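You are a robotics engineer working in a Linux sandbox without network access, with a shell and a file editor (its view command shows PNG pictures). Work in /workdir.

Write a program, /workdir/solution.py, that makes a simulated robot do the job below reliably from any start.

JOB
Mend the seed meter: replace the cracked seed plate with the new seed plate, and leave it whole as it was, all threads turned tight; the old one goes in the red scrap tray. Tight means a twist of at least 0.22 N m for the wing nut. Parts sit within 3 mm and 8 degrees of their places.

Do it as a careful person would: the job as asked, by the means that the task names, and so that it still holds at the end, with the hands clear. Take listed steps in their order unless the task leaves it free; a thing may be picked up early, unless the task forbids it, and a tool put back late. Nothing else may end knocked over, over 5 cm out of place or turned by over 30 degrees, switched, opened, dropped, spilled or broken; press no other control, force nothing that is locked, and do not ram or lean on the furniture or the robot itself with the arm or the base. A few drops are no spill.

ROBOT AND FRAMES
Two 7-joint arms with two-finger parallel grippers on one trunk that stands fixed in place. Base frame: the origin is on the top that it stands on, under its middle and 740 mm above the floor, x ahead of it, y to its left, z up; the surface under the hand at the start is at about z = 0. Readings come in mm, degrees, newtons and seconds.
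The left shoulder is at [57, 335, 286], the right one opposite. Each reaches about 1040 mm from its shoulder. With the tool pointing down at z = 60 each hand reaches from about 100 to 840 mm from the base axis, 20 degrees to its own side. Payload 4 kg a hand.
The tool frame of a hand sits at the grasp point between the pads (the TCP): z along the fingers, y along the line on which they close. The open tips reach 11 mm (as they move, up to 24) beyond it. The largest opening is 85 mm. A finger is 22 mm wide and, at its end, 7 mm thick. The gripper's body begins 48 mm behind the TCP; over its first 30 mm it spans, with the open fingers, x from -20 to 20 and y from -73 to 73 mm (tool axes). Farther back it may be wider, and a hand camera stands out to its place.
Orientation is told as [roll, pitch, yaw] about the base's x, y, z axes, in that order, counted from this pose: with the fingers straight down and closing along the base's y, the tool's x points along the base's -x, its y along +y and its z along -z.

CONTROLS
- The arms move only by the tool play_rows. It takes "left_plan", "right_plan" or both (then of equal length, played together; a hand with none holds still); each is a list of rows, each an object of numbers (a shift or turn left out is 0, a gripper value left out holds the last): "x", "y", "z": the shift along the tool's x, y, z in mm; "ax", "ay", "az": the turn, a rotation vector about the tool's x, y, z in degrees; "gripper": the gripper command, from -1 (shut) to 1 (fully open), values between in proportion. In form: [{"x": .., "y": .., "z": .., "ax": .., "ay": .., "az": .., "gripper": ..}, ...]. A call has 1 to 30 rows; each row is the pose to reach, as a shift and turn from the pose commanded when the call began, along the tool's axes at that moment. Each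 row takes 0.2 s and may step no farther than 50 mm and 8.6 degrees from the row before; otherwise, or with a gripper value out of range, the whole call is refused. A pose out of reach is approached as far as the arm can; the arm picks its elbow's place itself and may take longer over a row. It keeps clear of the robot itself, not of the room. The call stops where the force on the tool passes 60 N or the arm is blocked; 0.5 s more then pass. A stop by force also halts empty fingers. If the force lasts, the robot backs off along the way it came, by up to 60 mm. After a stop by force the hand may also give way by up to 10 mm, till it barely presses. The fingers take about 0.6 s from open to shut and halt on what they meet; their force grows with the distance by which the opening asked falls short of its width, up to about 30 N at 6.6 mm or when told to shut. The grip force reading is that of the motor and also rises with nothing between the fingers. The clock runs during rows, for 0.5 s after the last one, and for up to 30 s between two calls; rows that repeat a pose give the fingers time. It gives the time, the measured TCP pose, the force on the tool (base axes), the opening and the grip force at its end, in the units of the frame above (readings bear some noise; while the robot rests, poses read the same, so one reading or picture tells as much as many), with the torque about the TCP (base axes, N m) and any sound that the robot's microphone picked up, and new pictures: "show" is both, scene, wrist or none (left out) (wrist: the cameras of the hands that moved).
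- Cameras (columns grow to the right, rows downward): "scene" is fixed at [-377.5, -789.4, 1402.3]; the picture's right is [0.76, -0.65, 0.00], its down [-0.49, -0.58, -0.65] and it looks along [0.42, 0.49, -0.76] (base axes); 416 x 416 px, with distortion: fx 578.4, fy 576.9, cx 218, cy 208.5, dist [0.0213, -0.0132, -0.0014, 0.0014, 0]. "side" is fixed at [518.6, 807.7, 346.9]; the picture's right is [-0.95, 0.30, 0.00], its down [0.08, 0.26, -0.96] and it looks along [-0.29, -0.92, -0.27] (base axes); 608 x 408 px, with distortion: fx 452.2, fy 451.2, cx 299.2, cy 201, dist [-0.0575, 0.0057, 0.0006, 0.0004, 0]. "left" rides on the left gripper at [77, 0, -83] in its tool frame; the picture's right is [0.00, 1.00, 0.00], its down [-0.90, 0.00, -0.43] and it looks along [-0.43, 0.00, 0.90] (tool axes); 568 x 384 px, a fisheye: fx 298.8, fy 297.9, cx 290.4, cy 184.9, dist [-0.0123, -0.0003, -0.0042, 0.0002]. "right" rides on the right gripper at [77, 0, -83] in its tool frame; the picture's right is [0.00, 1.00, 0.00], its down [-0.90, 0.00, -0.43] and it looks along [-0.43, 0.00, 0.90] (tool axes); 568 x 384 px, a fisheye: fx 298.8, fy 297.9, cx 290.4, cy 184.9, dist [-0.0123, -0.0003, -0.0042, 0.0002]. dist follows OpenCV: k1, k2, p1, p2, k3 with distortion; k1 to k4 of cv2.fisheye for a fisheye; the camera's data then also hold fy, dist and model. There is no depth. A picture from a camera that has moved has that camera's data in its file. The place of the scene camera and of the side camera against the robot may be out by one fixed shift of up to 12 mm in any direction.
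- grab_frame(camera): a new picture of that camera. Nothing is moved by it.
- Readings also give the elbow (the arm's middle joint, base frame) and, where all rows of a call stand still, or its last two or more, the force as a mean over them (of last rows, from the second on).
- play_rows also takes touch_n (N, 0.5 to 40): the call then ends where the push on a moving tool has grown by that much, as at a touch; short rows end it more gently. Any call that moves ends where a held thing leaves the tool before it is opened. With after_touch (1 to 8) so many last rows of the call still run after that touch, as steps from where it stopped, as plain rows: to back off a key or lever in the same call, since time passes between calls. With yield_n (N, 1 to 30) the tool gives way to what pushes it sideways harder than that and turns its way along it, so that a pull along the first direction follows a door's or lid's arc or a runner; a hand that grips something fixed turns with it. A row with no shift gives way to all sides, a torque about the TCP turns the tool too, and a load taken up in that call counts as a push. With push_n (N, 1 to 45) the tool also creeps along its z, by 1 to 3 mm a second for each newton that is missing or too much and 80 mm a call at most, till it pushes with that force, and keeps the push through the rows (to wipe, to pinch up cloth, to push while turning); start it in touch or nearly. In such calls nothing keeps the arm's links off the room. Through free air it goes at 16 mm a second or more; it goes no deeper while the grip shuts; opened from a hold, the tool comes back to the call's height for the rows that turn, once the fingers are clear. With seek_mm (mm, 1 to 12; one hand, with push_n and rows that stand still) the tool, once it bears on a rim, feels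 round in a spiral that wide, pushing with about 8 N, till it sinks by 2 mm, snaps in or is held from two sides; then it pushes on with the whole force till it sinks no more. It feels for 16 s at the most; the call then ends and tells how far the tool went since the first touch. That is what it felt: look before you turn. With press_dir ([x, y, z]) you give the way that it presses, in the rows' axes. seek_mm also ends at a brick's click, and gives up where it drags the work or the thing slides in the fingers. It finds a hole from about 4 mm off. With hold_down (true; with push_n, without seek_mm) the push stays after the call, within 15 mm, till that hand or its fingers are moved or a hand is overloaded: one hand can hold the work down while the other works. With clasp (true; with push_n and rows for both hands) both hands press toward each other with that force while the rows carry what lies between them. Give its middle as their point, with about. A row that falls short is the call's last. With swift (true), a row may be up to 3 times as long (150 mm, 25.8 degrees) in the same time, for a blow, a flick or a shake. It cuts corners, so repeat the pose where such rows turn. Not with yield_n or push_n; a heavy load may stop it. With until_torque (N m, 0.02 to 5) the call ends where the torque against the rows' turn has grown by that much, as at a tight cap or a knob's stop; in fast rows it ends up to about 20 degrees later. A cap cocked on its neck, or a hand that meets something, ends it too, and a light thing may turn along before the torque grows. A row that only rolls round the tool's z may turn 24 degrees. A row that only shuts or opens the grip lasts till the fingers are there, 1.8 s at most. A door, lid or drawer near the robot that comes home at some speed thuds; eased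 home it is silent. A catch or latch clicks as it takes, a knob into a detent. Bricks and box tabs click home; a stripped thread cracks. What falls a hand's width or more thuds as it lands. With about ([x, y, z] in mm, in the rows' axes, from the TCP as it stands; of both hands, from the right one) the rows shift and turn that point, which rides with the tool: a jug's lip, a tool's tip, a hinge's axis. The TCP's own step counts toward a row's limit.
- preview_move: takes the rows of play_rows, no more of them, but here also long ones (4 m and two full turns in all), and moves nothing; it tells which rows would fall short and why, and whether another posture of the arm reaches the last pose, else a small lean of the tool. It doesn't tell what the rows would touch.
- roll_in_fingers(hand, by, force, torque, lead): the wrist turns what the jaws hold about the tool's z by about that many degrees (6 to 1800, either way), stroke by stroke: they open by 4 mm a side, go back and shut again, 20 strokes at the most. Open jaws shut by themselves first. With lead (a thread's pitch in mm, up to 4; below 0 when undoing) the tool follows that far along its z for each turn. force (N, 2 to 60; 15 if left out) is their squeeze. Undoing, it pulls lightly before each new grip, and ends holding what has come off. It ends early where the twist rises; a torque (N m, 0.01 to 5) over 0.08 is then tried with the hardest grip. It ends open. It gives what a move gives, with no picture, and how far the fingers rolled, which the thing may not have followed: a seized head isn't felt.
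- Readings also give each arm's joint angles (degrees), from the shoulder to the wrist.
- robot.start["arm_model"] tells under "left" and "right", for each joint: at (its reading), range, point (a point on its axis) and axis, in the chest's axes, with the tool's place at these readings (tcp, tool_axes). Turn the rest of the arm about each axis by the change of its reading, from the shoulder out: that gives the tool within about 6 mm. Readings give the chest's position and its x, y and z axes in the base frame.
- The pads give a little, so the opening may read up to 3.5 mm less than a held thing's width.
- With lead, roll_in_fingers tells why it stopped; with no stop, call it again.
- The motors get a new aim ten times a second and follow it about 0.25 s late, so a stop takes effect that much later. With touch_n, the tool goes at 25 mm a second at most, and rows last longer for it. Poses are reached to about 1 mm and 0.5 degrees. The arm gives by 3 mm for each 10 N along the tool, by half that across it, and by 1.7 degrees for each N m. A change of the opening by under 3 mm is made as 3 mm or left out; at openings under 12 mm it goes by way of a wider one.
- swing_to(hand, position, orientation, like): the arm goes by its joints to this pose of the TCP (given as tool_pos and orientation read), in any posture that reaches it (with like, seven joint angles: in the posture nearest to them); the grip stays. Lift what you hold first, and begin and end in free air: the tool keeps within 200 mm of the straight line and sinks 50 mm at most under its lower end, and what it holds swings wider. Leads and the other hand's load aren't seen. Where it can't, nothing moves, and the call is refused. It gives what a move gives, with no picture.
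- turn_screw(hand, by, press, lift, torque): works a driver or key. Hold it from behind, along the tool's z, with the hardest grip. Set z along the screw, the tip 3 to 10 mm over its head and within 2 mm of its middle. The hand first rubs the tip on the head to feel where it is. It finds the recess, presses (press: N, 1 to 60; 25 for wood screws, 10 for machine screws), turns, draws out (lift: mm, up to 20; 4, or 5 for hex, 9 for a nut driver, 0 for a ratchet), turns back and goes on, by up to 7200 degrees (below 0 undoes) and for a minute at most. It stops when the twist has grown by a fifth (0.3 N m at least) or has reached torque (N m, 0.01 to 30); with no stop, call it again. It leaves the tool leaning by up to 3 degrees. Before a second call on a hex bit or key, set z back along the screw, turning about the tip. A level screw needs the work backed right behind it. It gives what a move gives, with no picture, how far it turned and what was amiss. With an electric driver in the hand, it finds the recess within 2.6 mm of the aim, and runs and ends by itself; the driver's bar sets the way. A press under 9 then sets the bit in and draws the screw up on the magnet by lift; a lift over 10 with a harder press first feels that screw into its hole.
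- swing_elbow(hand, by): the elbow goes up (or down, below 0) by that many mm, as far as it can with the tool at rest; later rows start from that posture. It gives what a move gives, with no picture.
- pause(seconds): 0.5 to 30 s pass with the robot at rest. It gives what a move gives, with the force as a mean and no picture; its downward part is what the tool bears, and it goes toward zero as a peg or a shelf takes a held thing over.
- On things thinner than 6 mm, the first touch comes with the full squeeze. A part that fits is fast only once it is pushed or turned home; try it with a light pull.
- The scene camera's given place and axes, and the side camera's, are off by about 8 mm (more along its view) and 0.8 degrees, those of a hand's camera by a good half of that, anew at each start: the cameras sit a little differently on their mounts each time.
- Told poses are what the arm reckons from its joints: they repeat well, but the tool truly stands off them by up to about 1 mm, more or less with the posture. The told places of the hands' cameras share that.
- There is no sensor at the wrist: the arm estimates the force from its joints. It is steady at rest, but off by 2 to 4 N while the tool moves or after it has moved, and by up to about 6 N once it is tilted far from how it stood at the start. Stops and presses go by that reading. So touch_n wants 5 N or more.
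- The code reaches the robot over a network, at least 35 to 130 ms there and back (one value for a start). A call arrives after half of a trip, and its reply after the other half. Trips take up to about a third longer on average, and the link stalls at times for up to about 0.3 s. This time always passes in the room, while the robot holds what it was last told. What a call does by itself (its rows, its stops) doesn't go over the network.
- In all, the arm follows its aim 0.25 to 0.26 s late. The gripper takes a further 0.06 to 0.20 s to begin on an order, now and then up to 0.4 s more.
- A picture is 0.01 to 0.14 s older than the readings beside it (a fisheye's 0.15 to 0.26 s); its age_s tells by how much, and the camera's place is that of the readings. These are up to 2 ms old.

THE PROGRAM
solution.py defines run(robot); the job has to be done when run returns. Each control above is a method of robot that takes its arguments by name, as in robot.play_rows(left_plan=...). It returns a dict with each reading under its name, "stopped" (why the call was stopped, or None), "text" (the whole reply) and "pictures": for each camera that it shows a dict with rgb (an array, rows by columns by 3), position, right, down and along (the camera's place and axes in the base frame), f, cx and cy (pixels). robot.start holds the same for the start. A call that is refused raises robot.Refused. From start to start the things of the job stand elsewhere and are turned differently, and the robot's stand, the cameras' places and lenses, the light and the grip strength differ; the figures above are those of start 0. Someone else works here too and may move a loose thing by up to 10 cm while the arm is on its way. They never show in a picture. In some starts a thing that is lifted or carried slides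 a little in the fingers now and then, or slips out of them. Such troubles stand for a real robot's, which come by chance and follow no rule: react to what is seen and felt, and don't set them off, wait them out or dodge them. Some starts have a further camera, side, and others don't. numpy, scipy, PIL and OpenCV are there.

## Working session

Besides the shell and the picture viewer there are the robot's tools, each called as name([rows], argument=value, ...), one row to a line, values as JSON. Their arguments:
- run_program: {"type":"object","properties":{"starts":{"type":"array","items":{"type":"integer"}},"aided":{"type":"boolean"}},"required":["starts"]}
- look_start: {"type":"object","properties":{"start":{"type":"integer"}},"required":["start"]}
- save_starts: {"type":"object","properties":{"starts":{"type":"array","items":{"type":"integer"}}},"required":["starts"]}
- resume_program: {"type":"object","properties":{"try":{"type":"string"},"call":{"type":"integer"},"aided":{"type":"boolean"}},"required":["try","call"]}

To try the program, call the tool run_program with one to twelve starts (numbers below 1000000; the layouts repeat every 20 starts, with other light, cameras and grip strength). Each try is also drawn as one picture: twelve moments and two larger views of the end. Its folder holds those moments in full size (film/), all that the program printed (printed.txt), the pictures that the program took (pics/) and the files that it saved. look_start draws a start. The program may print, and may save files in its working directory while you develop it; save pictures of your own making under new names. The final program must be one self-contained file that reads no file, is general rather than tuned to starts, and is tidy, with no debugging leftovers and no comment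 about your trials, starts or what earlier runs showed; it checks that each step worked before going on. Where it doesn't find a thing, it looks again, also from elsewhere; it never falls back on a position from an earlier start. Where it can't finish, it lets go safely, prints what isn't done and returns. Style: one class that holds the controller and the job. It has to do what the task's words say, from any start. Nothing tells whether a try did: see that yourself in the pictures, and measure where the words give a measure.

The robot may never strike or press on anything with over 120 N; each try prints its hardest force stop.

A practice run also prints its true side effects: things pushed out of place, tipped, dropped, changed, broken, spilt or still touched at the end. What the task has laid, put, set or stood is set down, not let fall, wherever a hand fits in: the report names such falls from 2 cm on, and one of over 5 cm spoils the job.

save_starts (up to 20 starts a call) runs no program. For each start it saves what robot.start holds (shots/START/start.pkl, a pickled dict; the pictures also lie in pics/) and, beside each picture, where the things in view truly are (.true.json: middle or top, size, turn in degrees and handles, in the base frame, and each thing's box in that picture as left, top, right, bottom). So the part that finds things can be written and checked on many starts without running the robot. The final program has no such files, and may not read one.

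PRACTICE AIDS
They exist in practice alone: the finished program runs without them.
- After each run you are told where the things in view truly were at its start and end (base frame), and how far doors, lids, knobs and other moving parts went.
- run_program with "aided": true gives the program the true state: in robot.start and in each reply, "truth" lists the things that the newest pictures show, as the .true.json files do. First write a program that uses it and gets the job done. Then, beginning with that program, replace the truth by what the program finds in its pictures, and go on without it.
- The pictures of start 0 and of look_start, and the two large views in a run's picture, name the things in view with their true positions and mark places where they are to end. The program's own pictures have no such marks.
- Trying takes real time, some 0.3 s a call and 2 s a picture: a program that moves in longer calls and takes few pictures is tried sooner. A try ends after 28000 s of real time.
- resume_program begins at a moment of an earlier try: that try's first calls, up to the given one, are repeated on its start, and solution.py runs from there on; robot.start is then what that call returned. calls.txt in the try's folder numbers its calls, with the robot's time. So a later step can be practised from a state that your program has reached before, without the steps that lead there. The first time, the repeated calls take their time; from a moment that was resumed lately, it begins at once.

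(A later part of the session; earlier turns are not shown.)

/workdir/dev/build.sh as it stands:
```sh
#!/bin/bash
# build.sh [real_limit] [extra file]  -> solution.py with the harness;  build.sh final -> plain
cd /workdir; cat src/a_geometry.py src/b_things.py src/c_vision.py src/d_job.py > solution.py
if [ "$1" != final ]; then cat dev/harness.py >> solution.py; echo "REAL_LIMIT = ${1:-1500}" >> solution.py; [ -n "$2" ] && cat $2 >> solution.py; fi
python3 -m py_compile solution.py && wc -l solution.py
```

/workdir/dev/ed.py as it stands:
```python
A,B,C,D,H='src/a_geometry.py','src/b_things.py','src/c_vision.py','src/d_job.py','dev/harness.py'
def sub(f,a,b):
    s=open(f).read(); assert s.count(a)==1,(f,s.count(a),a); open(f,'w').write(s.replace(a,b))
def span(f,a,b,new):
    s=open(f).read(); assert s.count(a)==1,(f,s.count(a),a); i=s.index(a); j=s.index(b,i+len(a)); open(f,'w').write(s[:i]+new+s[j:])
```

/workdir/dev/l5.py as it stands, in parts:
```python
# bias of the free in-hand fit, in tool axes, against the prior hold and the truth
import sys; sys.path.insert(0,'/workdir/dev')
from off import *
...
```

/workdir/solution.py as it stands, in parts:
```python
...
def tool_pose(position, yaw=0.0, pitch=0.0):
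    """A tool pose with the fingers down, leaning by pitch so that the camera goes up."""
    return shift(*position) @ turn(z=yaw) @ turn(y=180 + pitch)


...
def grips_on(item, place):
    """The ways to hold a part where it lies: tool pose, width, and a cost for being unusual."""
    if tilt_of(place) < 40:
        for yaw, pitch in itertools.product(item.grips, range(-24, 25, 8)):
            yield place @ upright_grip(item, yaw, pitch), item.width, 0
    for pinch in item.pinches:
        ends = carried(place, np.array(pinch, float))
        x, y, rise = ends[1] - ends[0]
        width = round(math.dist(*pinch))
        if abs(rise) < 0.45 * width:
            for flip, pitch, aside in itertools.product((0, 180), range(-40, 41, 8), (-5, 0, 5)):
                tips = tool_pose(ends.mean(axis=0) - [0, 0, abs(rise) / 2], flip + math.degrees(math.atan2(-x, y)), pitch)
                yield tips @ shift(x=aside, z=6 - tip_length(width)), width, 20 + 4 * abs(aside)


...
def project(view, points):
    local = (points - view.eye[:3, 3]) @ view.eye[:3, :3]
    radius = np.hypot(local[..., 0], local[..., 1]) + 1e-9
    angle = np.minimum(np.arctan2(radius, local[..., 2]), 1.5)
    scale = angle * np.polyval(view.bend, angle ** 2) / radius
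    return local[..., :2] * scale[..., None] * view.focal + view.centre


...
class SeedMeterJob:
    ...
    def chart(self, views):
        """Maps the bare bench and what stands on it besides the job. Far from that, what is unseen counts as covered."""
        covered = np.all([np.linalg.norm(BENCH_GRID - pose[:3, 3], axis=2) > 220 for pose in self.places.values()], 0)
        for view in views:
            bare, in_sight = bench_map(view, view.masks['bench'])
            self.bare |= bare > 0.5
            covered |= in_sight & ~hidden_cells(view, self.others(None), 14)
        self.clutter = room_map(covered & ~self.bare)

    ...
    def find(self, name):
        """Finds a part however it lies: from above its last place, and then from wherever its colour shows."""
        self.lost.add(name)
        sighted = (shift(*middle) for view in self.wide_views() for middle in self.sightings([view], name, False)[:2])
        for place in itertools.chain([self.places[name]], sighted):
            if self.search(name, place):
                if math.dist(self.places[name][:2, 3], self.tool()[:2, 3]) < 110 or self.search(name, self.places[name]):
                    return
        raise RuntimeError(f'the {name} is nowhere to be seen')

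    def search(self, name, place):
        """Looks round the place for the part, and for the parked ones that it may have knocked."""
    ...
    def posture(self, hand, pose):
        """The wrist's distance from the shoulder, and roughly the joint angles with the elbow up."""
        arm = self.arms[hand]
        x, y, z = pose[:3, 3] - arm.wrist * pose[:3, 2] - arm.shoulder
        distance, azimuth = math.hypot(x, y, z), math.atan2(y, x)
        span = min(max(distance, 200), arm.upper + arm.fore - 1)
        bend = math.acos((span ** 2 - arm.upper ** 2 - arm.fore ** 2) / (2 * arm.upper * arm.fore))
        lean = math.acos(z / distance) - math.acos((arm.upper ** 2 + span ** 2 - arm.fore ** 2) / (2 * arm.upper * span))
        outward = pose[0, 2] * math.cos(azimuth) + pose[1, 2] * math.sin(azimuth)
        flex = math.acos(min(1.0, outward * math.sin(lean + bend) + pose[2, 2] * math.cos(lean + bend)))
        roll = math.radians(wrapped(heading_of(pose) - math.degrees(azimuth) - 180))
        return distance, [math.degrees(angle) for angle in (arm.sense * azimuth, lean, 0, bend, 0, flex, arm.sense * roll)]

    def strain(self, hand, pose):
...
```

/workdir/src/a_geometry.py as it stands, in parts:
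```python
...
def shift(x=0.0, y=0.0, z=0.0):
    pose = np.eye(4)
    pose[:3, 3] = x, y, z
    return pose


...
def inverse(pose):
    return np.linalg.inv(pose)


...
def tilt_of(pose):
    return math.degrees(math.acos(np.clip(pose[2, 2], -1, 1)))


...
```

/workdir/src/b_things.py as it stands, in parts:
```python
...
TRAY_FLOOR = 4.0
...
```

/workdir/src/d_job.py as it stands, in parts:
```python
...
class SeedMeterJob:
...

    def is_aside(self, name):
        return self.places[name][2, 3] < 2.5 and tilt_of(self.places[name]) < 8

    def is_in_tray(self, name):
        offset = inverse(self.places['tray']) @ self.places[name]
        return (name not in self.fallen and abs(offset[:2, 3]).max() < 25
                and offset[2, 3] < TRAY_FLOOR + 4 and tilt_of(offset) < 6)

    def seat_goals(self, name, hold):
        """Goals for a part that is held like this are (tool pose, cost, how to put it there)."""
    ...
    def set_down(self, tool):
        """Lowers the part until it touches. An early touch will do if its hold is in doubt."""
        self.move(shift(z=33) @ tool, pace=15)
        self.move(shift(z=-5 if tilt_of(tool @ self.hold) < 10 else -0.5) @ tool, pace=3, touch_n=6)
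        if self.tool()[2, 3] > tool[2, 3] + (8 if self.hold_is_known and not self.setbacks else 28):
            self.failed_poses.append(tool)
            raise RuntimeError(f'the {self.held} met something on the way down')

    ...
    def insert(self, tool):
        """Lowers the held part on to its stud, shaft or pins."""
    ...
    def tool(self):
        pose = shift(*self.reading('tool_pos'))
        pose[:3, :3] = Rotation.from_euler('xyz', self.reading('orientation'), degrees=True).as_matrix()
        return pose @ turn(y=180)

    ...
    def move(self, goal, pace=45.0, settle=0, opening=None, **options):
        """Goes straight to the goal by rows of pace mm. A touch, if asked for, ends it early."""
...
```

```bash
cd /workdir; cat src/c_vision.py; cat dev/harness.py
```

```text
# ---------------------------------------------------------------- pictures

BENCH_COLOUR = np.array([100.0, 124.0, 150.0])
RESTING = (5, 5, 0.3, 0.3, 0.3, 8)      # how far a fit may shift and turn a thing that rests on a flat top
LOOSE = (5, 5, 5, 15, 15, 15)           # and one that may lie any way


def colour_masks(rgb):
    """Sorts the pixels by colour, with the blue bench as the reference for white and brightness."""
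    hue, strength, value = cv2.split(cv2.cvtColor(rgb, cv2.COLOR_RGB2HSV))
    bench = (abs(hue - 212) < 22) & (strength > 0.17) & (value > 60)
    if bench.sum() > 2000:
        rgb = (rgb * BENCH_COLOUR / np.median(rgb[bench], axis=0)).astype(np.float32)
        hue, strength, value = cv2.split(cv2.cvtColor(rgb, cv2.COLOR_RGB2HSV))
    masks = {
        'bench': (abs(hue - 212) < 25) & (strength > 0.2) & (value > 70),
        'green': (abs(hue - 132) < 38) & (strength > 0.25) & (value > 35),
        'red': (abs(wrapped(hue - 3)) < 17) & (strength > 0.35) & (value > 50),
        'yellow': (abs(hue - 48) < 26) & (strength > 0.3) & (value > 45),
        'pale': (strength < 0.24) & (value > 120),
        'dark': (strength < 0.35) & (value < 105),
    }
    return {name: mask.astype(np.float32) for name, mask in masks.items()}


def make_view(picture, tool, opening):
    """A hand camera's picture, made ready for matching colours and edges."""
    rgb = cv2.GaussianBlur(picture['rgb'].astype(np.float32), (0, 0), 0.6)
    tone = np.sqrt(rgb * 255)
    dx, dy = (cv2.Sobel(tone, cv2.CV_32F, *order) / 8 for order in ((1, 0), (0, 1)))
    energy = (dx * dx + dy * dy).sum(axis=2)
    grain = max(2.0, 2.5 * math.sqrt(np.median(energy)))
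    lines = np.dstack([(dx * dx - dy * dy).sum(axis=2), (2 * dx * dy).sum(axis=2)])
    told = shift(*picture['position'])
    axes = np.column_stack([picture['right'], picture['down'], picture['along']])
    told[:3, :3] = Rotation.from_matrix(axes).as_matrix()
    return SimpleNamespace(
        rgb=rgb, masks=colour_masks(cv2.GaussianBlur(rgb, (0, 0), 0.8)), grain=grain,
        lines=lines / (energy + 4 * grain ** 2)[..., None], told=told, eye=told,
        tool=tool, fingers=hand_shape(opening), bend=np.r_[np.asarray(picture['dist'])[::-1], 1.0],
        focal=np.array([picture['f'], picture['fy']]), centre=np.array([picture['cx'], picture['cy']]))


def mounted(view, mount):
    """The view with the camera's true seat on the hand."""
    return SimpleNamespace(**{**vars(view), 'eye': view.told @ mount})


def project(view, points):
    local = (points - view.eye[:3, 3]) @ view.eye[:3, :3]
    radius = np.hypot(local[..., 0], local[..., 1]) + 1e-9
    angle = np.minimum(np.arctan2(radius, local[..., 2]), 1.5)
    scale = angle * np.polyval(view.bend, angle ** 2) / radius
    return local[..., :2] * scale[..., None] * view.focal + view.centre


def in_frame(view, pixels, margin=3):
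    height, width = view.rgb.shape[:2]
    inside = ((pixels >= margin) & (pixels < [width - 1 - margin, height - 1 - margin])).all(axis=-1)
    return inside & (np.linalg.norm((pixels - view.centre) / view.focal, axis=-1) < 1.02)


def sample(image, pixels, how=cv2.INTER_LINEAR):
    """The image at a two-dimensional array of pixels."""
    return cv2.remap(image, pixels.astype(np.float32), None, how, borderMode=cv2.BORDER_REPLICATE)


def unhidden(view, points, things):
    """Which of the points the view shows, with the fingers and these (shape, pose) in the way."""
    shown = in_frame(view, project(view, points))
    for shape, pose in [*things, (view.fingers, view.tool)]:
        shown &= first_hit(shape, pose, view.eye[:3, 3], points, 0.3) > 0.995
    return shown


def seen_edges(view, shape, pose, others=()):
    """The shape's edges that the view should show: point, tangent and outward, and which are bold."""
    eye = view.eye[:3, 3]
    edges = shape.edges
    sight = unit(carried(inverse(pose), eye) - edges[:, :3])
    first, second = (edges[:, 6:9] * sight).sum(axis=1), (edges[:, 9:12] * sight).sum(axis=1)
    outline = (first > 0) != (second > 0)
    crease = (np.minimum(first, second) > 0.15) & ((edges[:, 6:9] * edges[:, 9:12]).sum(axis=1) < 0.75)
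    keep = (outline | crease) & (abs((edges[:, 3:6] * sight).sum(axis=1)) < 0.95)
    edges, outline, sight = edges[keep], outline[keep], sight[keep]
    outward = unit(np.cross(edges[:, 3:6], sight))
    outward *= np.sign((outward * (edges[:, 6:9] + edges[:, 9:12])).sum(axis=1, keepdims=True))
    points, beside = carried(pose, edges[:, :3]), carried(pose, edges[:, :3] + outward)
    keep = unhidden(view, points, others) & (first_hit(shape, pose, eye, points, 0.2) > 0.998)
    free = np.isinf(first_hit(shape, pose, eye, beside)) | (edges[:, 12] > 0)
    bold = ((outline & free) | (edges[:, 13] > 0)) & np.isinf(first_hit(view.fingers, view.tool, eye, beside))
    return np.c_[edges[:, :6], outward][keep], bold[keep]


def edge_pixels(view, edges, pose):
    """Where the edges lie in the picture, and their normals there."""
    pixels = project(view, carried(pose, edges[:, :3]))
    along = unit(project(view, carried(pose, edges[:, :3] + 0.1 * edges[:, 3:6])) - pixels)
    return pixels, along[:, ::-1] * [1, -1]


def match_edges(view, pixels, normals, reach):
    """The best step in colour across each edge within reach: its offset, and how clear it is."""
    offsets = np.arange(-reach - 1, reach + 1.01, 0.5)
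    across = pixels[:, None] + offsets[:, None] * normals[:, None]
    along = (normals[:, ::-1] * [1, -1])[:, None]
    colours = sum(sample(view.rgb, across + k * along, cv2.INTER_CUBIC) for k in (-1, 0, 1)) / 3
    colours *= 8 / np.sqrt(colours.mean(axis=(1, 2), keepdims=True).clip(20))
    steps, offsets = np.linalg.norm(colours[:, 2:] - colours[:, :-2], axis=2), offsets[1:-1]
    peaks = (steps[:, 1:-1] >= steps[:, :-2]) & (steps[:, 1:-1] > steps[:, 2:])
    merit = peaks * np.sqrt(steps[:, 1:-1]) * np.exp(-0.5 * (offsets[1:-1] / reach) ** 2)
    best, row = merit.argmax(axis=1) + 1, np.arange(len(pixels))
    before, step, after = steps[row, best - 1], steps[row, best], steps[row, best + 1]
    finer = np.clip(0.25 * (before - after) / np.minimum(before - 2 * step + after, -1e-6), -0.25, 0.25)
    return offsets[best] + finer, peaks[row, best - 1] * np.clip((step / view.grain - 0.7) / 2, 0, 1)


def fit_edges(scene_at, spread, reaches, guess=0.0):
    """Finds the numbers, near zero within their spread, at which a model's edges meet those seen.

    scene_at(numbers) lists (view, shape, pose, others). Also gives the share of the bold edges met.
    """
    spread = np.asarray(spread, float)
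    numbers, share = np.zeros(len(spread)) + guess, 0.0
    for reach in reaches:
        found = []
        for view, shape, pose, others in scene_at(numbers):
            edges, bold = seen_edges(view, shape, pose, others)
            pixels, normals = edge_pixels(view, edges, pose)
            offsets, clear = match_edges(view, pixels, normals, reach) if len(edges) else np.zeros((2, 0))
            found.append((edges[:, :3], pixels + offsets[:, None] * normals, normals, clear, bold))
        _, targets, normals, clear, bold = map(np.concatenate, zip(*found))
        if bold.sum() < 15:
            return numbers, 0.0

        def misses(trial):
            pixels = [project(view, carried(pose, seen[0]))
                      for (view, _, pose, _), seen in zip(scene_at(trial), found)]
            return ((np.vstack(pixels) - targets) * normals).sum(axis=1)

        miss = misses(numbers)
        slopes = np.column_stack([(misses(numbers + step) - miss) / 0.01 for step in 0.01 * np.eye(len(spread))])
        step = np.zeros(len(spread))
        for scale in np.geomspace(reach, reach / 4, 6):
            weights = clear * np.where(bold, 0.25, 0.1) / (1 + ((miss + slopes @ step) / scale) ** 2)
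            step = -np.linalg.solve(slopes.T @ (weights[:, None] * slopes) + np.diag(spread ** -2.0),
                                    slopes.T @ (weights * miss) + numbers * spread ** -2.0)
        numbers = numbers + step
        share = float(np.mean(((abs(miss + slopes @ step) < 0.7) & (clear > 0.2))[bold]))
    return numbers, share


def inner_pixels(view, edges, pose):
    return project(view, carried(pose, edges[:, :3] - 1.5 * edges[:, 6:9]))


def rough_poses(views, item, poses, offsets, others=(), count=5):
    """The few best matches among the poses, each tried at all the offsets."""
    middle, scores = carried(poses[0], item.middle), np.zeros((len(poses), len(offsets)))
    for view in views:
        slides = (project(view, middle + offsets) - project(view, middle))[:, None]
        lines = cv2.GaussianBlur(view.lines, (0, 0), max(0.7, view.focal[0] / math.dist(middle, view.eye[:3, 3])))
        for score, pose in zip(scores, poses):
            edges, bold = seen_edges(view, item.shape, pose, others)
            if bold.sum() >= 15:
                edges, bold = edges[::len(edges) // 150 + 1], bold[::len(edges) // 150 + 1]
                pixels, normals = edge_pixels(view, edges, pose)
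                ways = np.c_[normals[:, 0] ** 2 - normals[:, 1] ** 2, 2 * normals.prod(axis=1)]
                weights = np.where(bold, 1.0, 0.6)[:, None]
                score += np.tensordot(sample(lines, pixels + slides), ways * weights / weights.sum())
                score += 0.3 * sample(view.masks[item.colour], inner_pixels(view, edges, pose) + slides).mean(axis=1)
    return [shift(*offsets[scores[i].argmax()]) @ poses[i] for i in np.argsort(-scores.max(axis=1))[:count]]


def colour_agreement(views, item, pose, others):
    """From 0 to 1: how well the colours inside the thing's outline, and at its marks, bear out this pose."""
    inside, wrong = [], [0.0]
    for view in views:
        edges, bold = seen_edges(view, item.shape, pose, others)
        if bold.sum() >= 15:
            inside += list(sample(view.masks[item.colour], inner_pixels(view, edges[bold], pose)[None])[0])
        for point, own in item.marks:
            point = carried(pose, np.array([point]))
            if unhidden(view, point, [(item.shape, pose), *others])[0]:
                wrong.append(abs(own - sample(view.masks[item.colour], project(view, point)[None])[0, 0]))
    return min(1.0, 0.2 + 1.6 * np.mean(inside)) * (1 - 0.5 * np.mean(wrong)) if inside else 0.0


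def edge_pose(views, item, pose, spread, others=(), axes=np.eye(4), reaches=(4, 3, 2, 1.5, 1.5)):
    """Fits the thing's pose, which may change by about spread along the axes. Gives the share of edges met, and it."""
    def scene(step):
        return [(view, item.shape, nudged(pose, step, axes), others) for view in views]

    step, share = fit_edges(scene, spread, reaches)
    return share, nudged(pose, step, axes)


def fine_pose(views, item, pose, spread, others=()):
    """The same, with a merit that also weighs the colours."""
    share, pose = edge_pose(views, item, pose, spread, others)
    return share * colour_agreement(views, item, pose, others), pose


def best_of(matches):
    return max(matches, key=lambda match: match[0], default=(0.0, None))


def offset_grid(reach, step, first=(1, 0, 0), second=(0, 1, 0)):
    steps = np.arange(-reach, reach + step / 2, step)
    return (steps[:, None, None] * first + steps[None, :, None] * second).reshape(-1, 3)


def poses_about(views, item, middle, rests, loose, others=()):
    """Matches for a thing with its middle near this point, and turned like one of the rests.

    Unless it is loose, it keeps the height and the tilt that it is given.
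    """
    offsets = offset_grid(12, 2.4)
    if loose:
        offsets = np.vstack([offsets + [0, 0, z] for z in (-10, -5, 0, 5, 10)])
    poses = [shift(*middle) @ rest @ shift(*-item.middle) for rest in rests]
    spread = LOOSE if loose else RESTING
    matches = [fine_pose(views, item, pose @ twin, spread, others)
               for pose in rough_poses(views, item, poses, offsets, () if loose else others, 6 // len(item.twins) + 2)
               for twin in item.twins]
    return matches + [fine_pose(views, item, best_of(matches)[1], spread, others)]


def plausibility(views, item, pose, others, clutter):
    """Marks down a pose at which the thing would be mostly hidden, sunk into something, or afloat."""
    points = carried(pose, item.shape.points)
    shown = np.mean([unhidden(view, points, others) for view in views])
    gap = min([points[:, 2].min()] + [gap_to(shape, place, points) for shape, place in others])
    sunk = gap < -3 or map_values(clutter, points).min() < -6
    return min(1.0, shown / 0.55) * (0.5 if sunk else 0.8 if gap > 4 else 1.0)


def yaws_of(item, rest):
    """The rest, turned to all the different yaws."""
    period = item.symmetry if tilt_of(rest) < 10 else 360
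    return turned_round([at_origin(rest)], 4 if item.patch[1] > 50 else 10, max(period, 1))


# ---------------------------------------------------------------- maps of the bench

BENCH_CELL = 4.0
BENCH_GRID = np.stack(np.meshgrid(np.arange(-156, 660, BENCH_CELL), np.arange(-696, 696, BENCH_CELL), [0.0],
                                  indexing='ij'), axis=-1)[:, :, 0]


def cell_index(cells, points):
    """The cells of these points in a map of the bench, however fine it is."""
    size = BENCH_CELL * len(BENCH_GRID) / len(cells)
    index = ((points[..., :2] - BENCH_GRID[0, 0, :2] + BENCH_CELL / 2) // size).astype(int)
    index = index.clip(0, np.array(cells.shape[:2]) - 1)
    return index[..., 0], index[..., 1]


def map_values(cells, points):
    return cells[cell_index(cells, points)]


def hidden_cells(view, things, margin, height=0.0):
    """The bench's cells, raised by height, that these (shape, pose) hide when grown by the margin."""
    coarse = BENCH_GRID[1::3, 1::3] + [0, 0, height]
    hidden = np.zeros(coarse.shape[:2], np.uint8)
    for shape, pose in things:
        hits = first_hit(shape, pose, view.eye[:3, 3], coarse.reshape(-1, 3), -margin)
        hidden |= (hits < 1.1).reshape(hidden.shape)
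    return cv2.resize(hidden, BENCH_GRID.shape[1::-1], interpolation=cv2.INTER_NEAREST) > 0


def bench_map(view, mask, height=0.0):
    """A mask of the view at the bench's cells, raised by height, and which of these are in sight."""
    pixels = project(view, BENCH_GRID + [0, 0, height])
    in_sight = in_frame(view, pixels) & ~hidden_cells(view, [(view.fingers, view.tool)], 2.5, height)
    return sample(mask, pixels) * in_sight, in_sight


def room_map(blocked):
    """The distance of each cell from the blocked ones, below zero inside them. Specks don't count."""
    blocked = cv2.morphologyEx(blocked.astype(np.uint8), cv2.MORPH_OPEN, np.ones((3, 3), np.uint8))
    return BENCH_CELL * (cv2.distanceTransform(1 - blocked, cv2.DIST_L2, 5).clip(0, 1000)
                         - cv2.distanceTransform(blocked, cv2.DIST_L2, 5).clip(0, 1000))


def grown(heights, cells):
    return cv2.dilate(heights, cv2.getStructuringElement(cv2.MORPH_ELLIPSE, (2 * cells + 1, 2 * cells + 1)))


def relief_map(things, clutter):
    """The height of all that stands on the bench, in three layers: grown sideways by 2, 6 and 14 mm."""
    heights = cv2.resize((5 * (5 - clutter)).clip(0, 300), None, fx=2, fy=2)
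    for shape, pose in things:
        points = carried(pose, shape.points)
        (x0, y0, _), (x1, y1, _) = points.min(axis=0), points.max(axis=0)
        feet = np.mgrid[x0:x1:1.9, y0:y1:1.9, :1].reshape(3, -1).T
        feet[:, 2] = 1e5 * (1 - first_hit(shape, pose, pose[:3, 3] * [1, 1, 0] + [0, 0, 1e5], feet).clip(0, 1))
        points = np.vstack([points, feet])
        np.maximum.at(heights, cell_index(heights, points), points[:, 2])
    return np.dstack([grown(heights, cells) for cells in (1, 3, 7)])


def unexplained(view, colour, coats):
    """Where the view has this colour, though the (points, colour) of known things don't or have another shade."""
    expected = np.zeros(view.rgb.shape[:2], np.uint8)
    for points, coat in sorted(coats, key=lambda coat: coat[0][:, 2].min()):
        cv2.fillConvexPoly(expected, cv2.convexHull(project(view, points).round().astype(np.int32)), int(coat == colour))
    if not expected.any():
        return view.masks[colour]
    shade = view.rgb.mean(axis=2)
    unlike = abs(shade / np.median(shade[expected > 0]) - 1) > 0.1
    return view.masks[colour] * np.where(grown(expected, 2) == 0, 1, 0.7 * unlike).astype(np.float32)


def patches(views, item, coats, heights, ceiling, count=6):
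    """The few points, at these heights and under the ceiling map, about which the views show the thing's colour."""
    inner, outer = item.patch
    reach = int((outer + 24) / BENCH_CELL)
    radius = BENCH_CELL * np.hypot(*np.mgrid[-reach:reach + 1, -reach:reach + 1])
    inside, around = (radius >= inner) & (radius <= outer), (radius > outer + 12) & (radius <= outer + 24)
    masks, scores = [unexplained(view, item.colour, coats) for view in views], []
    for height in heights:
        votes, voters = np.sum([bench_map(view, mask, height) for view, mask in zip(views, masks)], axis=0)
        agreed = (votes / np.maximum(voters, 1)) ** 2 * (voters / len(views)) ** 0.25
        scores.append(cv2.filter2D(agreed, -1, inside / inside.sum() - around / around.sum()) * (height <= ceiling))
    scores, found = np.array(scores), []
    while len(found) < count and scores.max() > 0.1:
        level, *cell = np.unravel_index(scores.argmax(), scores.shape)
        found.append(BENCH_GRID[tuple(cell)] + [0, 0, heights[level]])
        scores[:, np.linalg.norm((BENCH_GRID - found[-1])[..., :2], axis=2) < outer + 8] = 0
    return found




# ---- development harness
import pickle, time, traceback, sys
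TN = {'nut': 'wing nut', 'cone': 'hub cone', 'brush': 'cut-off brush', 'new plate': 'seed plate', 'old plate': 'cracked seed plate', 'tray': 'red scrap tray'}
MID = {'nut': (0, 0, 11), 'cone': (0, 0, 10), 'brush': (-12.5, 0, 7), 'tray': (0, 0, 12.5)}
np.set_printoptions(precision=1, suppress=True, linewidth=220)
LOG = open('log.txt', 'w')
_print = print
def print(*a):
    _print(*a); log('##', *a)
def log(*a):
    _print(*a, file=LOG, flush=True)

class Dev(SeedMeterJob):
    count = 0; shots = 0; t0 = time.time(); truth = {}
    def call(self, control, **k):
        self.count += 1
        if self.count > 1500 or time.time() - self.t0 > REAL_LIMIT: raise SystemError('guard')
        who = [f.name for f in traceback.extract_stack()[:-1] if f.name not in ('call', 'play', '<lambda>', 'run', 'persist', '<module>', '_run_code', '_run_module_code', 'run_path', '_run_module_as_main')]
        held = self.held
        try:
            reply = super().call(control, **k)
        except Exception as e:
            log(self.count, '>'.join(who), 'EXC', e, self.state['text'][:300].replace('\n', ' | ') if held else ''); raise
        T = {t['name']: t for t in reply.get('truth') or [] if 'centre' in t}
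        extra = ''
        for n, tn in TN.items():
            if tn in T:
                c = np.array(T[tn]['centre']); old = self.truth.get(tn)
                if n == self.held: extra += f" load-err {carried(self.load(), np.array(MID.get(n, (0, 0, 11.)))) - c} tilt {T[tn]['tilt']}/{tilt_of(self.load()):.0f}"
                elif old and (np.linalg.norm(c - old['centre']) > 1.8 or abs(old['tilt'] - T[tn]['tilt']) > 2): extra += f" MOVED {n} {old['centre']}->{T[tn]['centre']} yaw {T[tn]['yaw']} tilt {T[tn]['tilt']}"
        self.truth.update(T)
        if control == 'preview_move': log(self.count, 'PREVIEW', reply['text'][:260].replace('\n', ' | '))
        elif control != 'grab_frame':
            snd = [x for x in reply['text'].split('\n') if 'sound' in x]
            log(self.count, f"{self.state['time_s']:.1f}", '>'.join(who[-4:]), self.hand[0], self.reading('tool_pos'), self.reading('orientation'), 'w', self.opening(), 'F', self.reading('force'), 'Tz', self.reading('wrist_torque')[2], 'J', self.reading('joint angles').round().astype(int), (reply['stopped'] or '')[:90], *snd, extra)
        else: self.last_reply = reply; self.extra = '>'.join(who[-4:]) + extra
        return reply
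    def look(self):
        v = super().look(); self.shots += 1
        pickle.dump(dict(pic=self.last_reply['pictures'][self.hand], state={}, tool=v.tool, width=self.opening(), mount=self.mounts.get(self.hand, np.eye(4)), truth=self.last_reply.get('truth'),
                         places=dict(self.places), lost=set(self.lost), held=self.held, hold=self.hold, who=self.extra), open(f'p{self.count:03d}.pkl', 'wb'))
        log(self.count, 'LOOK', self.extra)
        return v
    def note(self, name, match):
        t = self.truth.get(TN.get(name))
        if match[1] is not None: log('   note', name, f'{match[0]:.2f}', match[1][:3, 3], f'yaw {yaw_of(match[1]):.1f} tilt {tilt_of(match[1]):.1f}', t and ('err', carried(match[1], np.array(MID.get(name, (0, 0, 11.)))) - t['centre'], t['yaw'], t['tilt']))
        else: log('   note', name, 'none')
        return super().note(name, match)
    def look_at_load(self):
        h = self.hold; super().look_at_load(); d = between(inverse(h), inverse(self.hold)); t = self.truth.get(TN[self.held])
        log('   load', self.held, 'UNSURE' if not self.hold_is_known else 'SLID' if np.linalg.norm(self.hold[:3, 3] - h[:3, 3]) > 1.2 or np.linalg.norm(d[3:]) > 2.5 else '', self.hold[:3, 3] - h[:3, 3], -d[3:], 'at', self.load()[:3, 3], f'yaw {yaw_of(self.load()):.1f} tilt {tilt_of(self.load()):.1f}')
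    def track_meter(self, view):
        super().track_meter(view); log('   meter', self.places['meter'][:3, 3], f"{yaw_of(self.places['meter']):.2f}")
    def gauge_camera(self):
        v = super().gauge_camera(); log('   gauge', between(np.eye(4), self.mounts[self.hand]), self.places['meter'][:3, 3], f"{yaw_of(self.places['meter']):.2f}"); return v
    def plan(self, name, goals):
        t = time.process_time(); p = super().plan(name, goals)
        if p is None: log('   plan', name, 'NONE'); return p
        log('   plan', name, p.hand, 'pick', p.pick[:3, 3], round(heading_of(p.pick)), 'pitch', round(math.degrees(math.asin(p.pick[2, 0]))), 'w', p.width, f'cost {p.cost:.0f} cpu {time.process_time() - t:.1f}'); return p
    def reachable_goal(self, goals):
        g = super().reachable_goal(goals); log('   goal', self.held, g.put.__name__, g.tool[:3, 3], round(heading_of(g.tool)), 'pitch', round(math.degrees(math.asin(g.tool[2, 0]))), f'tilt {tilt_of(g.tool @ self.hold):.0f} cost {g.cost:.0f}'); return g
    def proof_torque(self):
        q = super().proof_torque(); log(f'   proof {q:.2f}'); return q
    def persist(self, title, step, attempts=12):
        log('==', title, self.state['time_s'], 'call', self.count); pickle.dump({k: v for k, v in vars(self).items() if k not in ('robot', 'state', 'last_reply', 'view', 'relief', 'fixtures')}, open(f's{self.count:03d}.pk', 'wb'))
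        return super().persist(title, step, attempts)

def run(robot):
    job = Dev(robot)
    try: job.run()
    except SystemError: print('GUARD')
    except Exception: print(traceback.format_exc()[-900:])
    print('sim', job.state['time_s'], 'real', round(time.time() - job.t0), 'calls', job.count)
```

```bash
cd /workdir; ls runs | tail -15; for f in runs/023_*/log.txt; do echo $f; awk '/^== take off the brush/,/^== put the cracked/' $f | grep -E "note brush|^##" | cut -c1-110 | tail -8; done
```

```text
022_start49
022_start50
022_start51
023_start43
023_start52
023_start53
023_start54
023_start55
023_start56
023_start57
023_start58
023_start59
023_start60
023_start61
023_start62
runs/023_start43/log.txt
   note brush 0.74 [367.  -51.2  43.7] yaw -0.4 tilt 0.2 None
   note brush 0.66 [121.1 -96.1   2.8] yaw 0.0 tilt 0.2 None
   note brush 0.94 [120.5 -96.5   2.2] yaw 0.0 tilt 1.6 None
   note brush 0.87 [118.2 -95.5   1.7] yaw -1.0 tilt 1.9 None
runs/023_start52/log.txt
   note brush 0.73 [316.7 100.2  44.2] yaw -0.4 tilt 0.3 None
## take off the brush: the brush slipped out of the fingers
   note brush 0.90 [414.4 364.6   1.2] yaw -1.5 tilt 3.5 None
runs/023_start53/log.txt
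   note brush 0.94 [ 366.9 -100.3   44.1] yaw -0.4 tilt 0.1 None
   note brush 0.81 [ 118.2 -204.5    1. ] yaw -0.3 tilt 1.1 None
runs/023_start54/log.txt
   note brush 0.76 [367.4  -0.1  44.1] yaw -0.3 tilt 0.1 None
   note brush 0.90 [ 143.3 -156.6    2.3] yaw 0.1 tilt 1.0 None
runs/023_start55/log.txt
   note brush 0.92 [ 267.1 -100.2   44.4] yaw -0.0 tilt 0.1 None
   note brush 0.95 [359.4 -97.4   1. ] yaw -0.0 tilt 1.4 None
runs/023_start56/log.txt
   note brush 0.81 [366.2 100.2  44.3] yaw -0.1 tilt 0.1 None
   note brush 0.94 [155.2 -71.6   2.4] yaw -0.3 tilt 1.3 None
runs/023_start57/log.txt
   note brush 0.96 [267.  50.  44.] yaw -0.3 tilt 0.2 None
   note brush 0.85 [341.9 321.    1. ] yaw 60.1 tilt 1.1 None
runs/023_start58/log.txt
   note brush 0.84 [266.7  50.4  44.5] yaw 0.4 tilt 0.4 None
   note brush 0.92 [286.7 227.7   1.4] yaw 0.3 tilt 0.6 None
runs/023_start59/log.txt
   note brush 0.74 [366.4  49.9  44.4] yaw -0.6 tilt 0.2 None
   note brush 0.94 [131.2  23.9   2.5] yaw -0.1 tilt 1.3 None
   note brush 0.99 [131.2  24.    2.3] yaw -0.1 tilt 2.0 None
   note brush 0.92 [130.5  24.    3. ] yaw -0.0 tilt 1.4 None
   note brush 0.98 [130.5  23.7   2.1] yaw -0.1 tilt 2.3 None
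   note brush 0.95 [130.5  24.1   2.4] yaw -0.5 tilt 1.9 None
runs/023_start60/log.txt
   note brush 0.99 [116.9  79.5   2.7] yaw -29.7 tilt 2.0 None
   note brush 0.98 [118.9  77.8   2.5] yaw -29.4 tilt 1.8 None
## take off the brush: the brush does not get to its place
   note brush 0.04 [129.   94.8  18.8] yaw -172.4 tilt 178.2 None
   note brush 0.96 [125.7 151.3   0.5] yaw -34.2 tilt 2.9 None
   note brush 1.00 [126.1 151.    1.6] yaw -34.1 tilt 3.0 None
## take off the brush: the brush slipped out of the fingers
   note brush 0.91 [112.4  65.1   0.6] yaw -100.0 tilt 2.7 None
runs/023_start61/log.txt
   note brush 0.76 [367.5   0.1  43.8] yaw -0.2 tilt 0.1 None
   note brush 0.81 [131.9   0.    2.9] yaw -0.8 tilt 0.2 None
   note brush 0.90 [131.7   0.2   2.1] yaw -0.5 tilt 2.0 None
   note brush 0.91 [129.9 -47.5   2.8] yaw -0.2 tilt 1.7 None
   note brush 0.92 [130.  -47.8   2. ] yaw -0.2 tilt 2.4 None
## take off the brush: the brush met something on the way down
   note brush 0.92 [129.4  36.3   2.4] yaw -0.2 tilt 1.7 None
runs/023_start62/log.txt
   note brush 0.75 [366.1  -0.   44.2] yaw -0.4 tilt 0.2 None
   note brush 0.96 [ 143.8 -155.4    2.4] yaw -0.2 tilt 1.6 None
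```

```bash
cd /workdir; awk '/^== take off the brush/,/^== put the cracked/' runs/023_start61/log.txt | cut -c1-220 | sed -n 55,140p
```

```text
141 LOOK carry>lift>look>look
142 311.5 bring>carry>lift>move l [130.4 -47.9 125.3] [ -0.3  -2.3 179.7] w 52.1 F [-0.5 -0.2 -0.5] Tz 0.04 J [ 73  25  -6 113   0  43 -78]  
143 LOOK look_at_load>look_at_load>look>look
   load brush  [ 0.2 -0.   0.3] [-0. -0.  0.] at [129.9 -47.6 101.8] yaw 0.0 tilt 2.8
   goal brush set_down [129.6 -48.2  24.6] 180 pitch 1 tilt 0 cost 2
144 313.2 bring>carry>put_down>move l [129.8 -48.3 127. ] [  -0.1    0.5 -179.8] w 52.1 F [-1.4  0.8 -0.6] Tz 0.06 J [ 77  24  -4 113   3  42 -83]  
145 LOOK look_at_load>look_at_load>look>look
   load brush  [-0.  0.  0.] [ 0.  0. -0.] at [130.4 -48.1 103.4] yaw 0.5 tilt 0.1
146 315.1 carry>put_down>set_down>move l [129.8 -48.2  57.1] [  -0.1    0.5 -179.9] w 52.1 F [-2.9 -1.9  0.9] Tz 0.18 J [ 78  33  -3 117   4  30 -84]  
147 317.3 carry>put_down>set_down>move l [129.5 -47.9  39.8] [  0.3   0.8 179.7] w 52.1 F [-0.6  0.  -1.6] Tz 0.04 J [ 78  35  -2 118   5  26 -84] stopped in row 8 (left hand): the force on the tool changed by as much as
## take off the brush: the brush met something on the way down
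148 319.5 free_hand>move l [129.5 -48.6 127.1] [  0.2   0.5 179.7] w 52.1 F [-1.6  1.1 -1.4] Tz 0.01 J [ 77  24  -4 114   3  42 -82]  
149 LOOK look_at_load>look_at_load>look>look
   load brush  [-0.1 -0.   0. ] [-0.  0.  0.] at [130.  -48.4 103.5] yaw 0.0 tilt 0.4
   goal brush set_down [129.7  35.8  24.7] 180 pitch 1 tilt 0 cost 4
150 321.8 free_hand>put_down>move l [129.7  36.  127.2] [  -0.1    0.9 -179.8] w 52.1 F [-0.6 -0.9 -1.6] Tz 0.12 J [ 74  16  -4 128   3  36 -81]  
151 LOOK look_at_load>look_at_load>look>look
   load brush  [-0.1  0.   0. ] [-0. -0. -0.] at [130.3  36.3 103.6] yaw 0.5 tilt 0.4
152 323.6 free_hand>put_down>set_down>move l [129.6  35.9  57.3] [   0.     0.5 -179.7] w 52.1 F [-2.1 -2.2  0.4] Tz 0.17 J [ 75  27  -2 132   4  21 -82]  
153 326.8 free_hand>put_down>set_down>move l [129.1  35.9  26.4] [  0.1   0.5 179.7] w 52.1 F [-0.7  0.1  1.6] Tz 0.07 J [ 76  32  -1 134   5  14 -82] stopped in row 13 (left hand): the force on the tool changed by as mu
154 328.0 free_hand>put_down>release>grip l [129.1  36.   26.4] [  0.1   0.5 179.7] w 74.9 F [-1.   0.1  1. ] Tz 0.08 J [ 76  32  -1 134   5  14 -82]  
155 329.6 free_hand>put_down>release>move l [129.6  35.9  86.2] [  0.1   0.5 179.7] w 74.9 F [ 0.   0.2 -1.8] Tz 0.13 J [ 74  22  -3 131   4  27 -80]  
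156 LOOK free_hand>put_down>look>look
   note brush 0.92 [129.4  36.3   2.4] yaw -0.2 tilt 1.7 None
157 330.9 free_hand>rise>move l [130.1  36.  169.9] [  0.2   0.5 179.8] w 74.9 F [ 0.   0.1 -0.1] Tz 0.08 J [ 73  11  -4 124   2  45 -78]  
== put the cracked plate in the scrap tray 330.9 call 157
```

```bash
cd /workdir; for f in runs/02[23]_*/log.txt; do echo $f $(grep -c "plan nut" $f) $(grep -c "plan cone" $f) $(grep -c "plan brush" $f) $(grep -c "plan old" $f) $(grep -c "plan new" $f) "|" $(grep "^##" $f | grep -v "mended" | cut -c3-80| tr '\n' ';'); done
```

```text
runs/022_start40/log.txt 1 2 2 1 2 | proof -0.00; proof 0.00; proof 0.33; proof 0.54; sim 577.0 real 962 calls 279;
runs/022_start41/log.txt 1 2 2 1 1 | proof 0.24; proof 0.38; proof 0.33; proof 0.78; sim 491.7 real 890 calls 258;
runs/022_start42/log.txt 4 2 2 1 1 | take off the wing nut: the nut slipped out of the fingers; take off the wing nut: the nut slipped out of the fingers; take off the wing nut: the nut slipped out of the fingers; proof 0.36; proof 0.50; sim 608.2 real 991 calls 300;
runs/022_start43/log.txt 0 1 1 0 0 | take off the brush: the brush met something on the way down; take off the brush: the brush met something on the way down; take off the brush: the brush met something on the way down; take off the brush: the brush met something on the way down; take off the brush: the brush met something on the way down; take off the brush: the brush met something on the way down; take off the brush: the brush met something on the way down; take off the brush: the brush met something on the way down; take off the brush: the brush met something on the way down; take off the brush: the brush met something on the way down; take off the brush: the brush met something on the way down; take off the brush: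 the brush met something on the way down; Not done: take off the brush, put the cracked plate in the scrap tray, fit th; sim 316.1 real 593 calls 153;
runs/022_start44/log.txt 1 2 2 1 2 | proof 0.46; sim 605.9 real 973 calls 285;
runs/022_start45/log.txt 1 2 3 2 1 | put the cracked plate in the scrap tray: the old plate slipped out of the fin; proof 0.31; proof 0.25; proof 0.34; proof 0.68; sim 569.9 real 937 calls 292;
runs/022_start46/log.txt 1 2 2 1 1 | proof 0.30; proof 0.24; proof 0.44; sim 574.6 real 908 calls 275;
runs/022_start47/log.txt 1 2 2 1 1 | proof 0.00; proof -0.00; proof 0.37; proof 0.51; sim 517.9 real 919 calls 264;
runs/022_start48/log.txt 1 2 2 1 1 | proof 0.34; proof 0.30; proof 0.35; proof 0.63; sim 508.1 real 878 calls 250;
runs/022_start49/log.txt 1 2 2 1 1 | take off the brush: the brush slipped out of the fingers; proof 0.31; proof 0.36; proof 0.49; sim 515.8 real 874 calls 260;
runs/022_start50/log.txt 1 2 2 1 2 | fit the new plate: the fingers missed the new plate; proof -0.03; proof 0.27; proof 0.29; proof 0.57; sim 590.5 real 982 calls 285;
runs/022_start51/log.txt 1 2 3 1 1 | proof 0.44; sim 551.9 real 899 calls 269;
runs/023_start43/log.txt 1 2 3 1 1 | sim 602.9 real 957 calls 291;
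runs/023_start52/log.txt 3 2 2 1 1 | take off the brush: the brush slipped out of the fingers; sim 661.0 real 1030 calls 313;
runs/023_start53/log.txt 1 2 2 1 1 | sim 550.6 real 922 calls 262;
runs/023_start54/log.txt 1 2 2 1 2 | fit the new plate: the new plate slipped out of the fingers; sim 589.5 real 919 calls 283;
runs/023_start55/log.txt 1 2 2 1 1 | sim 536.7 real 883 calls 268;
runs/023_start56/log.txt 1 2 2 1 1 | take off the cone: the cone slipped out of the fingers; sim 521.5 real 901 calls 259;
runs/023_start57/log.txt 1 2 2 1 2 | sim 604.9 real 1022 calls 302;
runs/023_start58/log.txt 2 2 2 1 1 | sim 578.2 real 919 calls 281;
runs/023_start59/log.txt 2 2 4 2 1 | take off the wing nut: the nut slipped out of the fingers; put the cracked plate in the scrap tray: the old plate slipped out of the fin; sim 640.5 real 1037 calls 335;
runs/023_start60/log.txt 1 2 9 2 1 | take off the brush: the brush does not get to its place; take off the brush: the brush slipped out of the fingers; put the cracked plate in the scrap tray: the old plate slipped out of the fin; sim 761.9 real 1201 calls 410;
runs/023_start61/log.txt 3 2 4 1 1 | take off the wing nut: the nut slipped out of the fingers; take off the brush: the brush met something on the way down; put on and tighten the wing nut: the nut slipped out of the fingers; sim 787.8 real 1216 calls 374;
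runs/023_start62/log.txt 2 2 2 1 1 | sim 528.5 real 934 calls 272;
```

```bash
cd /workdir; cat > /tmp/e1.py <<'EOF'
import sys; sys.path.insert(0, '/workdir/dev')
from ed import *
sub(D, """    def is_aside(self, name):
        return self.places[name][2, 3] < 2.5 and tilt_of(self.places[name]) < 8

    def is_in_tray(self, name):
        offset = inverse(self.places['tray']) @ self.places[name]
        return (name not in self.fallen and abs(offset[:2, 3]).max() < 25
                and offset[2, 3] < TRAY_FLOOR + 4 and tilt_of(offset) < 6)
""", """    def is_aside(self, name):
        offset = inverse(self.places['tray']) @ self.places[name]
        return abs(offset[:2, 3]).max() > 86 and self.places[name][2, 3] < 5.5 and tilt_of(offset) < 8

    def is_in_tray(self, name):
        offset = inverse(self.places['tray']) @ self.places[name]
        return (name not in self.fallen and abs(offset[:2, 3]).max() < 25
                and offset[2, 3] < TRAY_FLOOR + 4 and tilt_of(offset) < 6)
""")
sub(D, '''        """Lowers the part until it touches. An early touch will do if its hold is in doubt."""
        self.move(shift(z=33) @ tool, pace=15)
        self.move(shift(z=-5 if tilt_of(tool @ self.hold) < 10 else -0.5) @ tool, pace=3, touch_n=6)
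        if self.tool()[2, 3] > tool[2, 3] + (8 if self.hold_is_known and not self.setbacks else 28):
''', '''        """Lowers the part until it touches. An early touch, felt twice, will do if its hold is in doubt."""
        self.move(shift(z=33) @ tool, pace=15)
        for _ in range(2):
            self.move(shift(z=-5 if tilt_of(tool @ self.hold) < 10 else -0.5) @ tool, pace=3, touch_n=6)
            if self.tool()[2, 3] < tool[2, 3] + 8:
                return
        if self.tool()[2, 3] > tool[2, 3] + 28 or (self.hold_is_known and not self.setbacks):
''')
EOF
python3 /tmp/e1.py; dev/build.sh 2400; awk 'length > 120 {print FILENAME": "FNR": "length}' src/*.py
```

```text
1698 solution.py
src/b_things.py: 176: 122
src/c_vision.py: 308: 121
src/d_job.py: 587: 121
src/d_job.py: 657: 121
src/d_job.py: 752: 121
src/d_job.py: 756: 123
```

```bash
cd /workdir; cat > /tmp/e2.py <<'EOF'
import sys; sys.path.insert(0, '/workdir/dev')
from ed import *
sub(B, """            for flip, pitch, aside in itertools.product((0, 180), range(-40, 41, 8), (-5, 0, 5)):
                tips = tool_pose(ends.mean(axis=0) - [0, 0, abs(rise) / 2], flip + math.degrees(math.atan2(-x, y)), pitch)
""", """            middle, yaw = ends.mean(axis=0) - [0, 0, abs(rise) / 2], math.degrees(math.atan2(-x, y))
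            for flip, pitch, aside in itertools.product((0, 180), range(-40, 41, 8), (-5, 0, 5)):
                tips = tool_pose(middle, yaw + flip, pitch)
""")
sub(C, """        cv2.fillConvexPoly(expected, cv2.convexHull(project(view, points).round().astype(np.int32)), int(coat == colour))
""", """        outline = cv2.convexHull(project(view, points).round().astype(np.int32))
        cv2.fillConvexPoly(expected, outline, int(coat == colour))
""")
sub(D, '''"""Maps the bare bench and what stands on it besides the job. Far from that, what is unseen counts as covered."""''',
       '''"""Maps the bare bench and what stands on it besides the job. Far from the job, unseen counts as covered."""''')
sub(D, """            if self.search(name, place):
                if math.dist(self.places[name][:2, 3], self.tool()[:2, 3]) < 110 or self.search(name, self.places[name]):
                    return
""", """            if self.search(name, place):
                found = self.places[name]
                if math.dist(found[:2, 3], self.tool()[:2, 3]) < 110 or self.search(name, found):
                    return
""")
sub(D, """        lean = math.acos(z / distance) - math.acos((arm.upper ** 2 + span ** 2 - arm.fore ** 2) / (2 * arm.upper * span))
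""", """        splay = math.acos((arm.upper ** 2 + span ** 2 - arm.fore ** 2) / (2 * arm.upper * span))
        lean = math.acos(z / distance) - splay
""")
sub(D, """        return distance, [math.degrees(angle) for angle in (arm.sense * azimuth, lean, 0, bend, 0, flex, arm.sense * roll)]
""", """        return distance, np.degrees([arm.sense * azimuth, lean, 0, bend, 0, flex, arm.sense * roll]).tolist()
""")
EOF
python3 /tmp/e2.py; dev/build.sh 2400; awk 'length > 120 {print FILENAME": "FNR": "length}' src/*.py; python3 -m pyflakes solution.py 2>/dev/null | head; cp -r src src_bak_1000
```

```text
1702 solution.py
```

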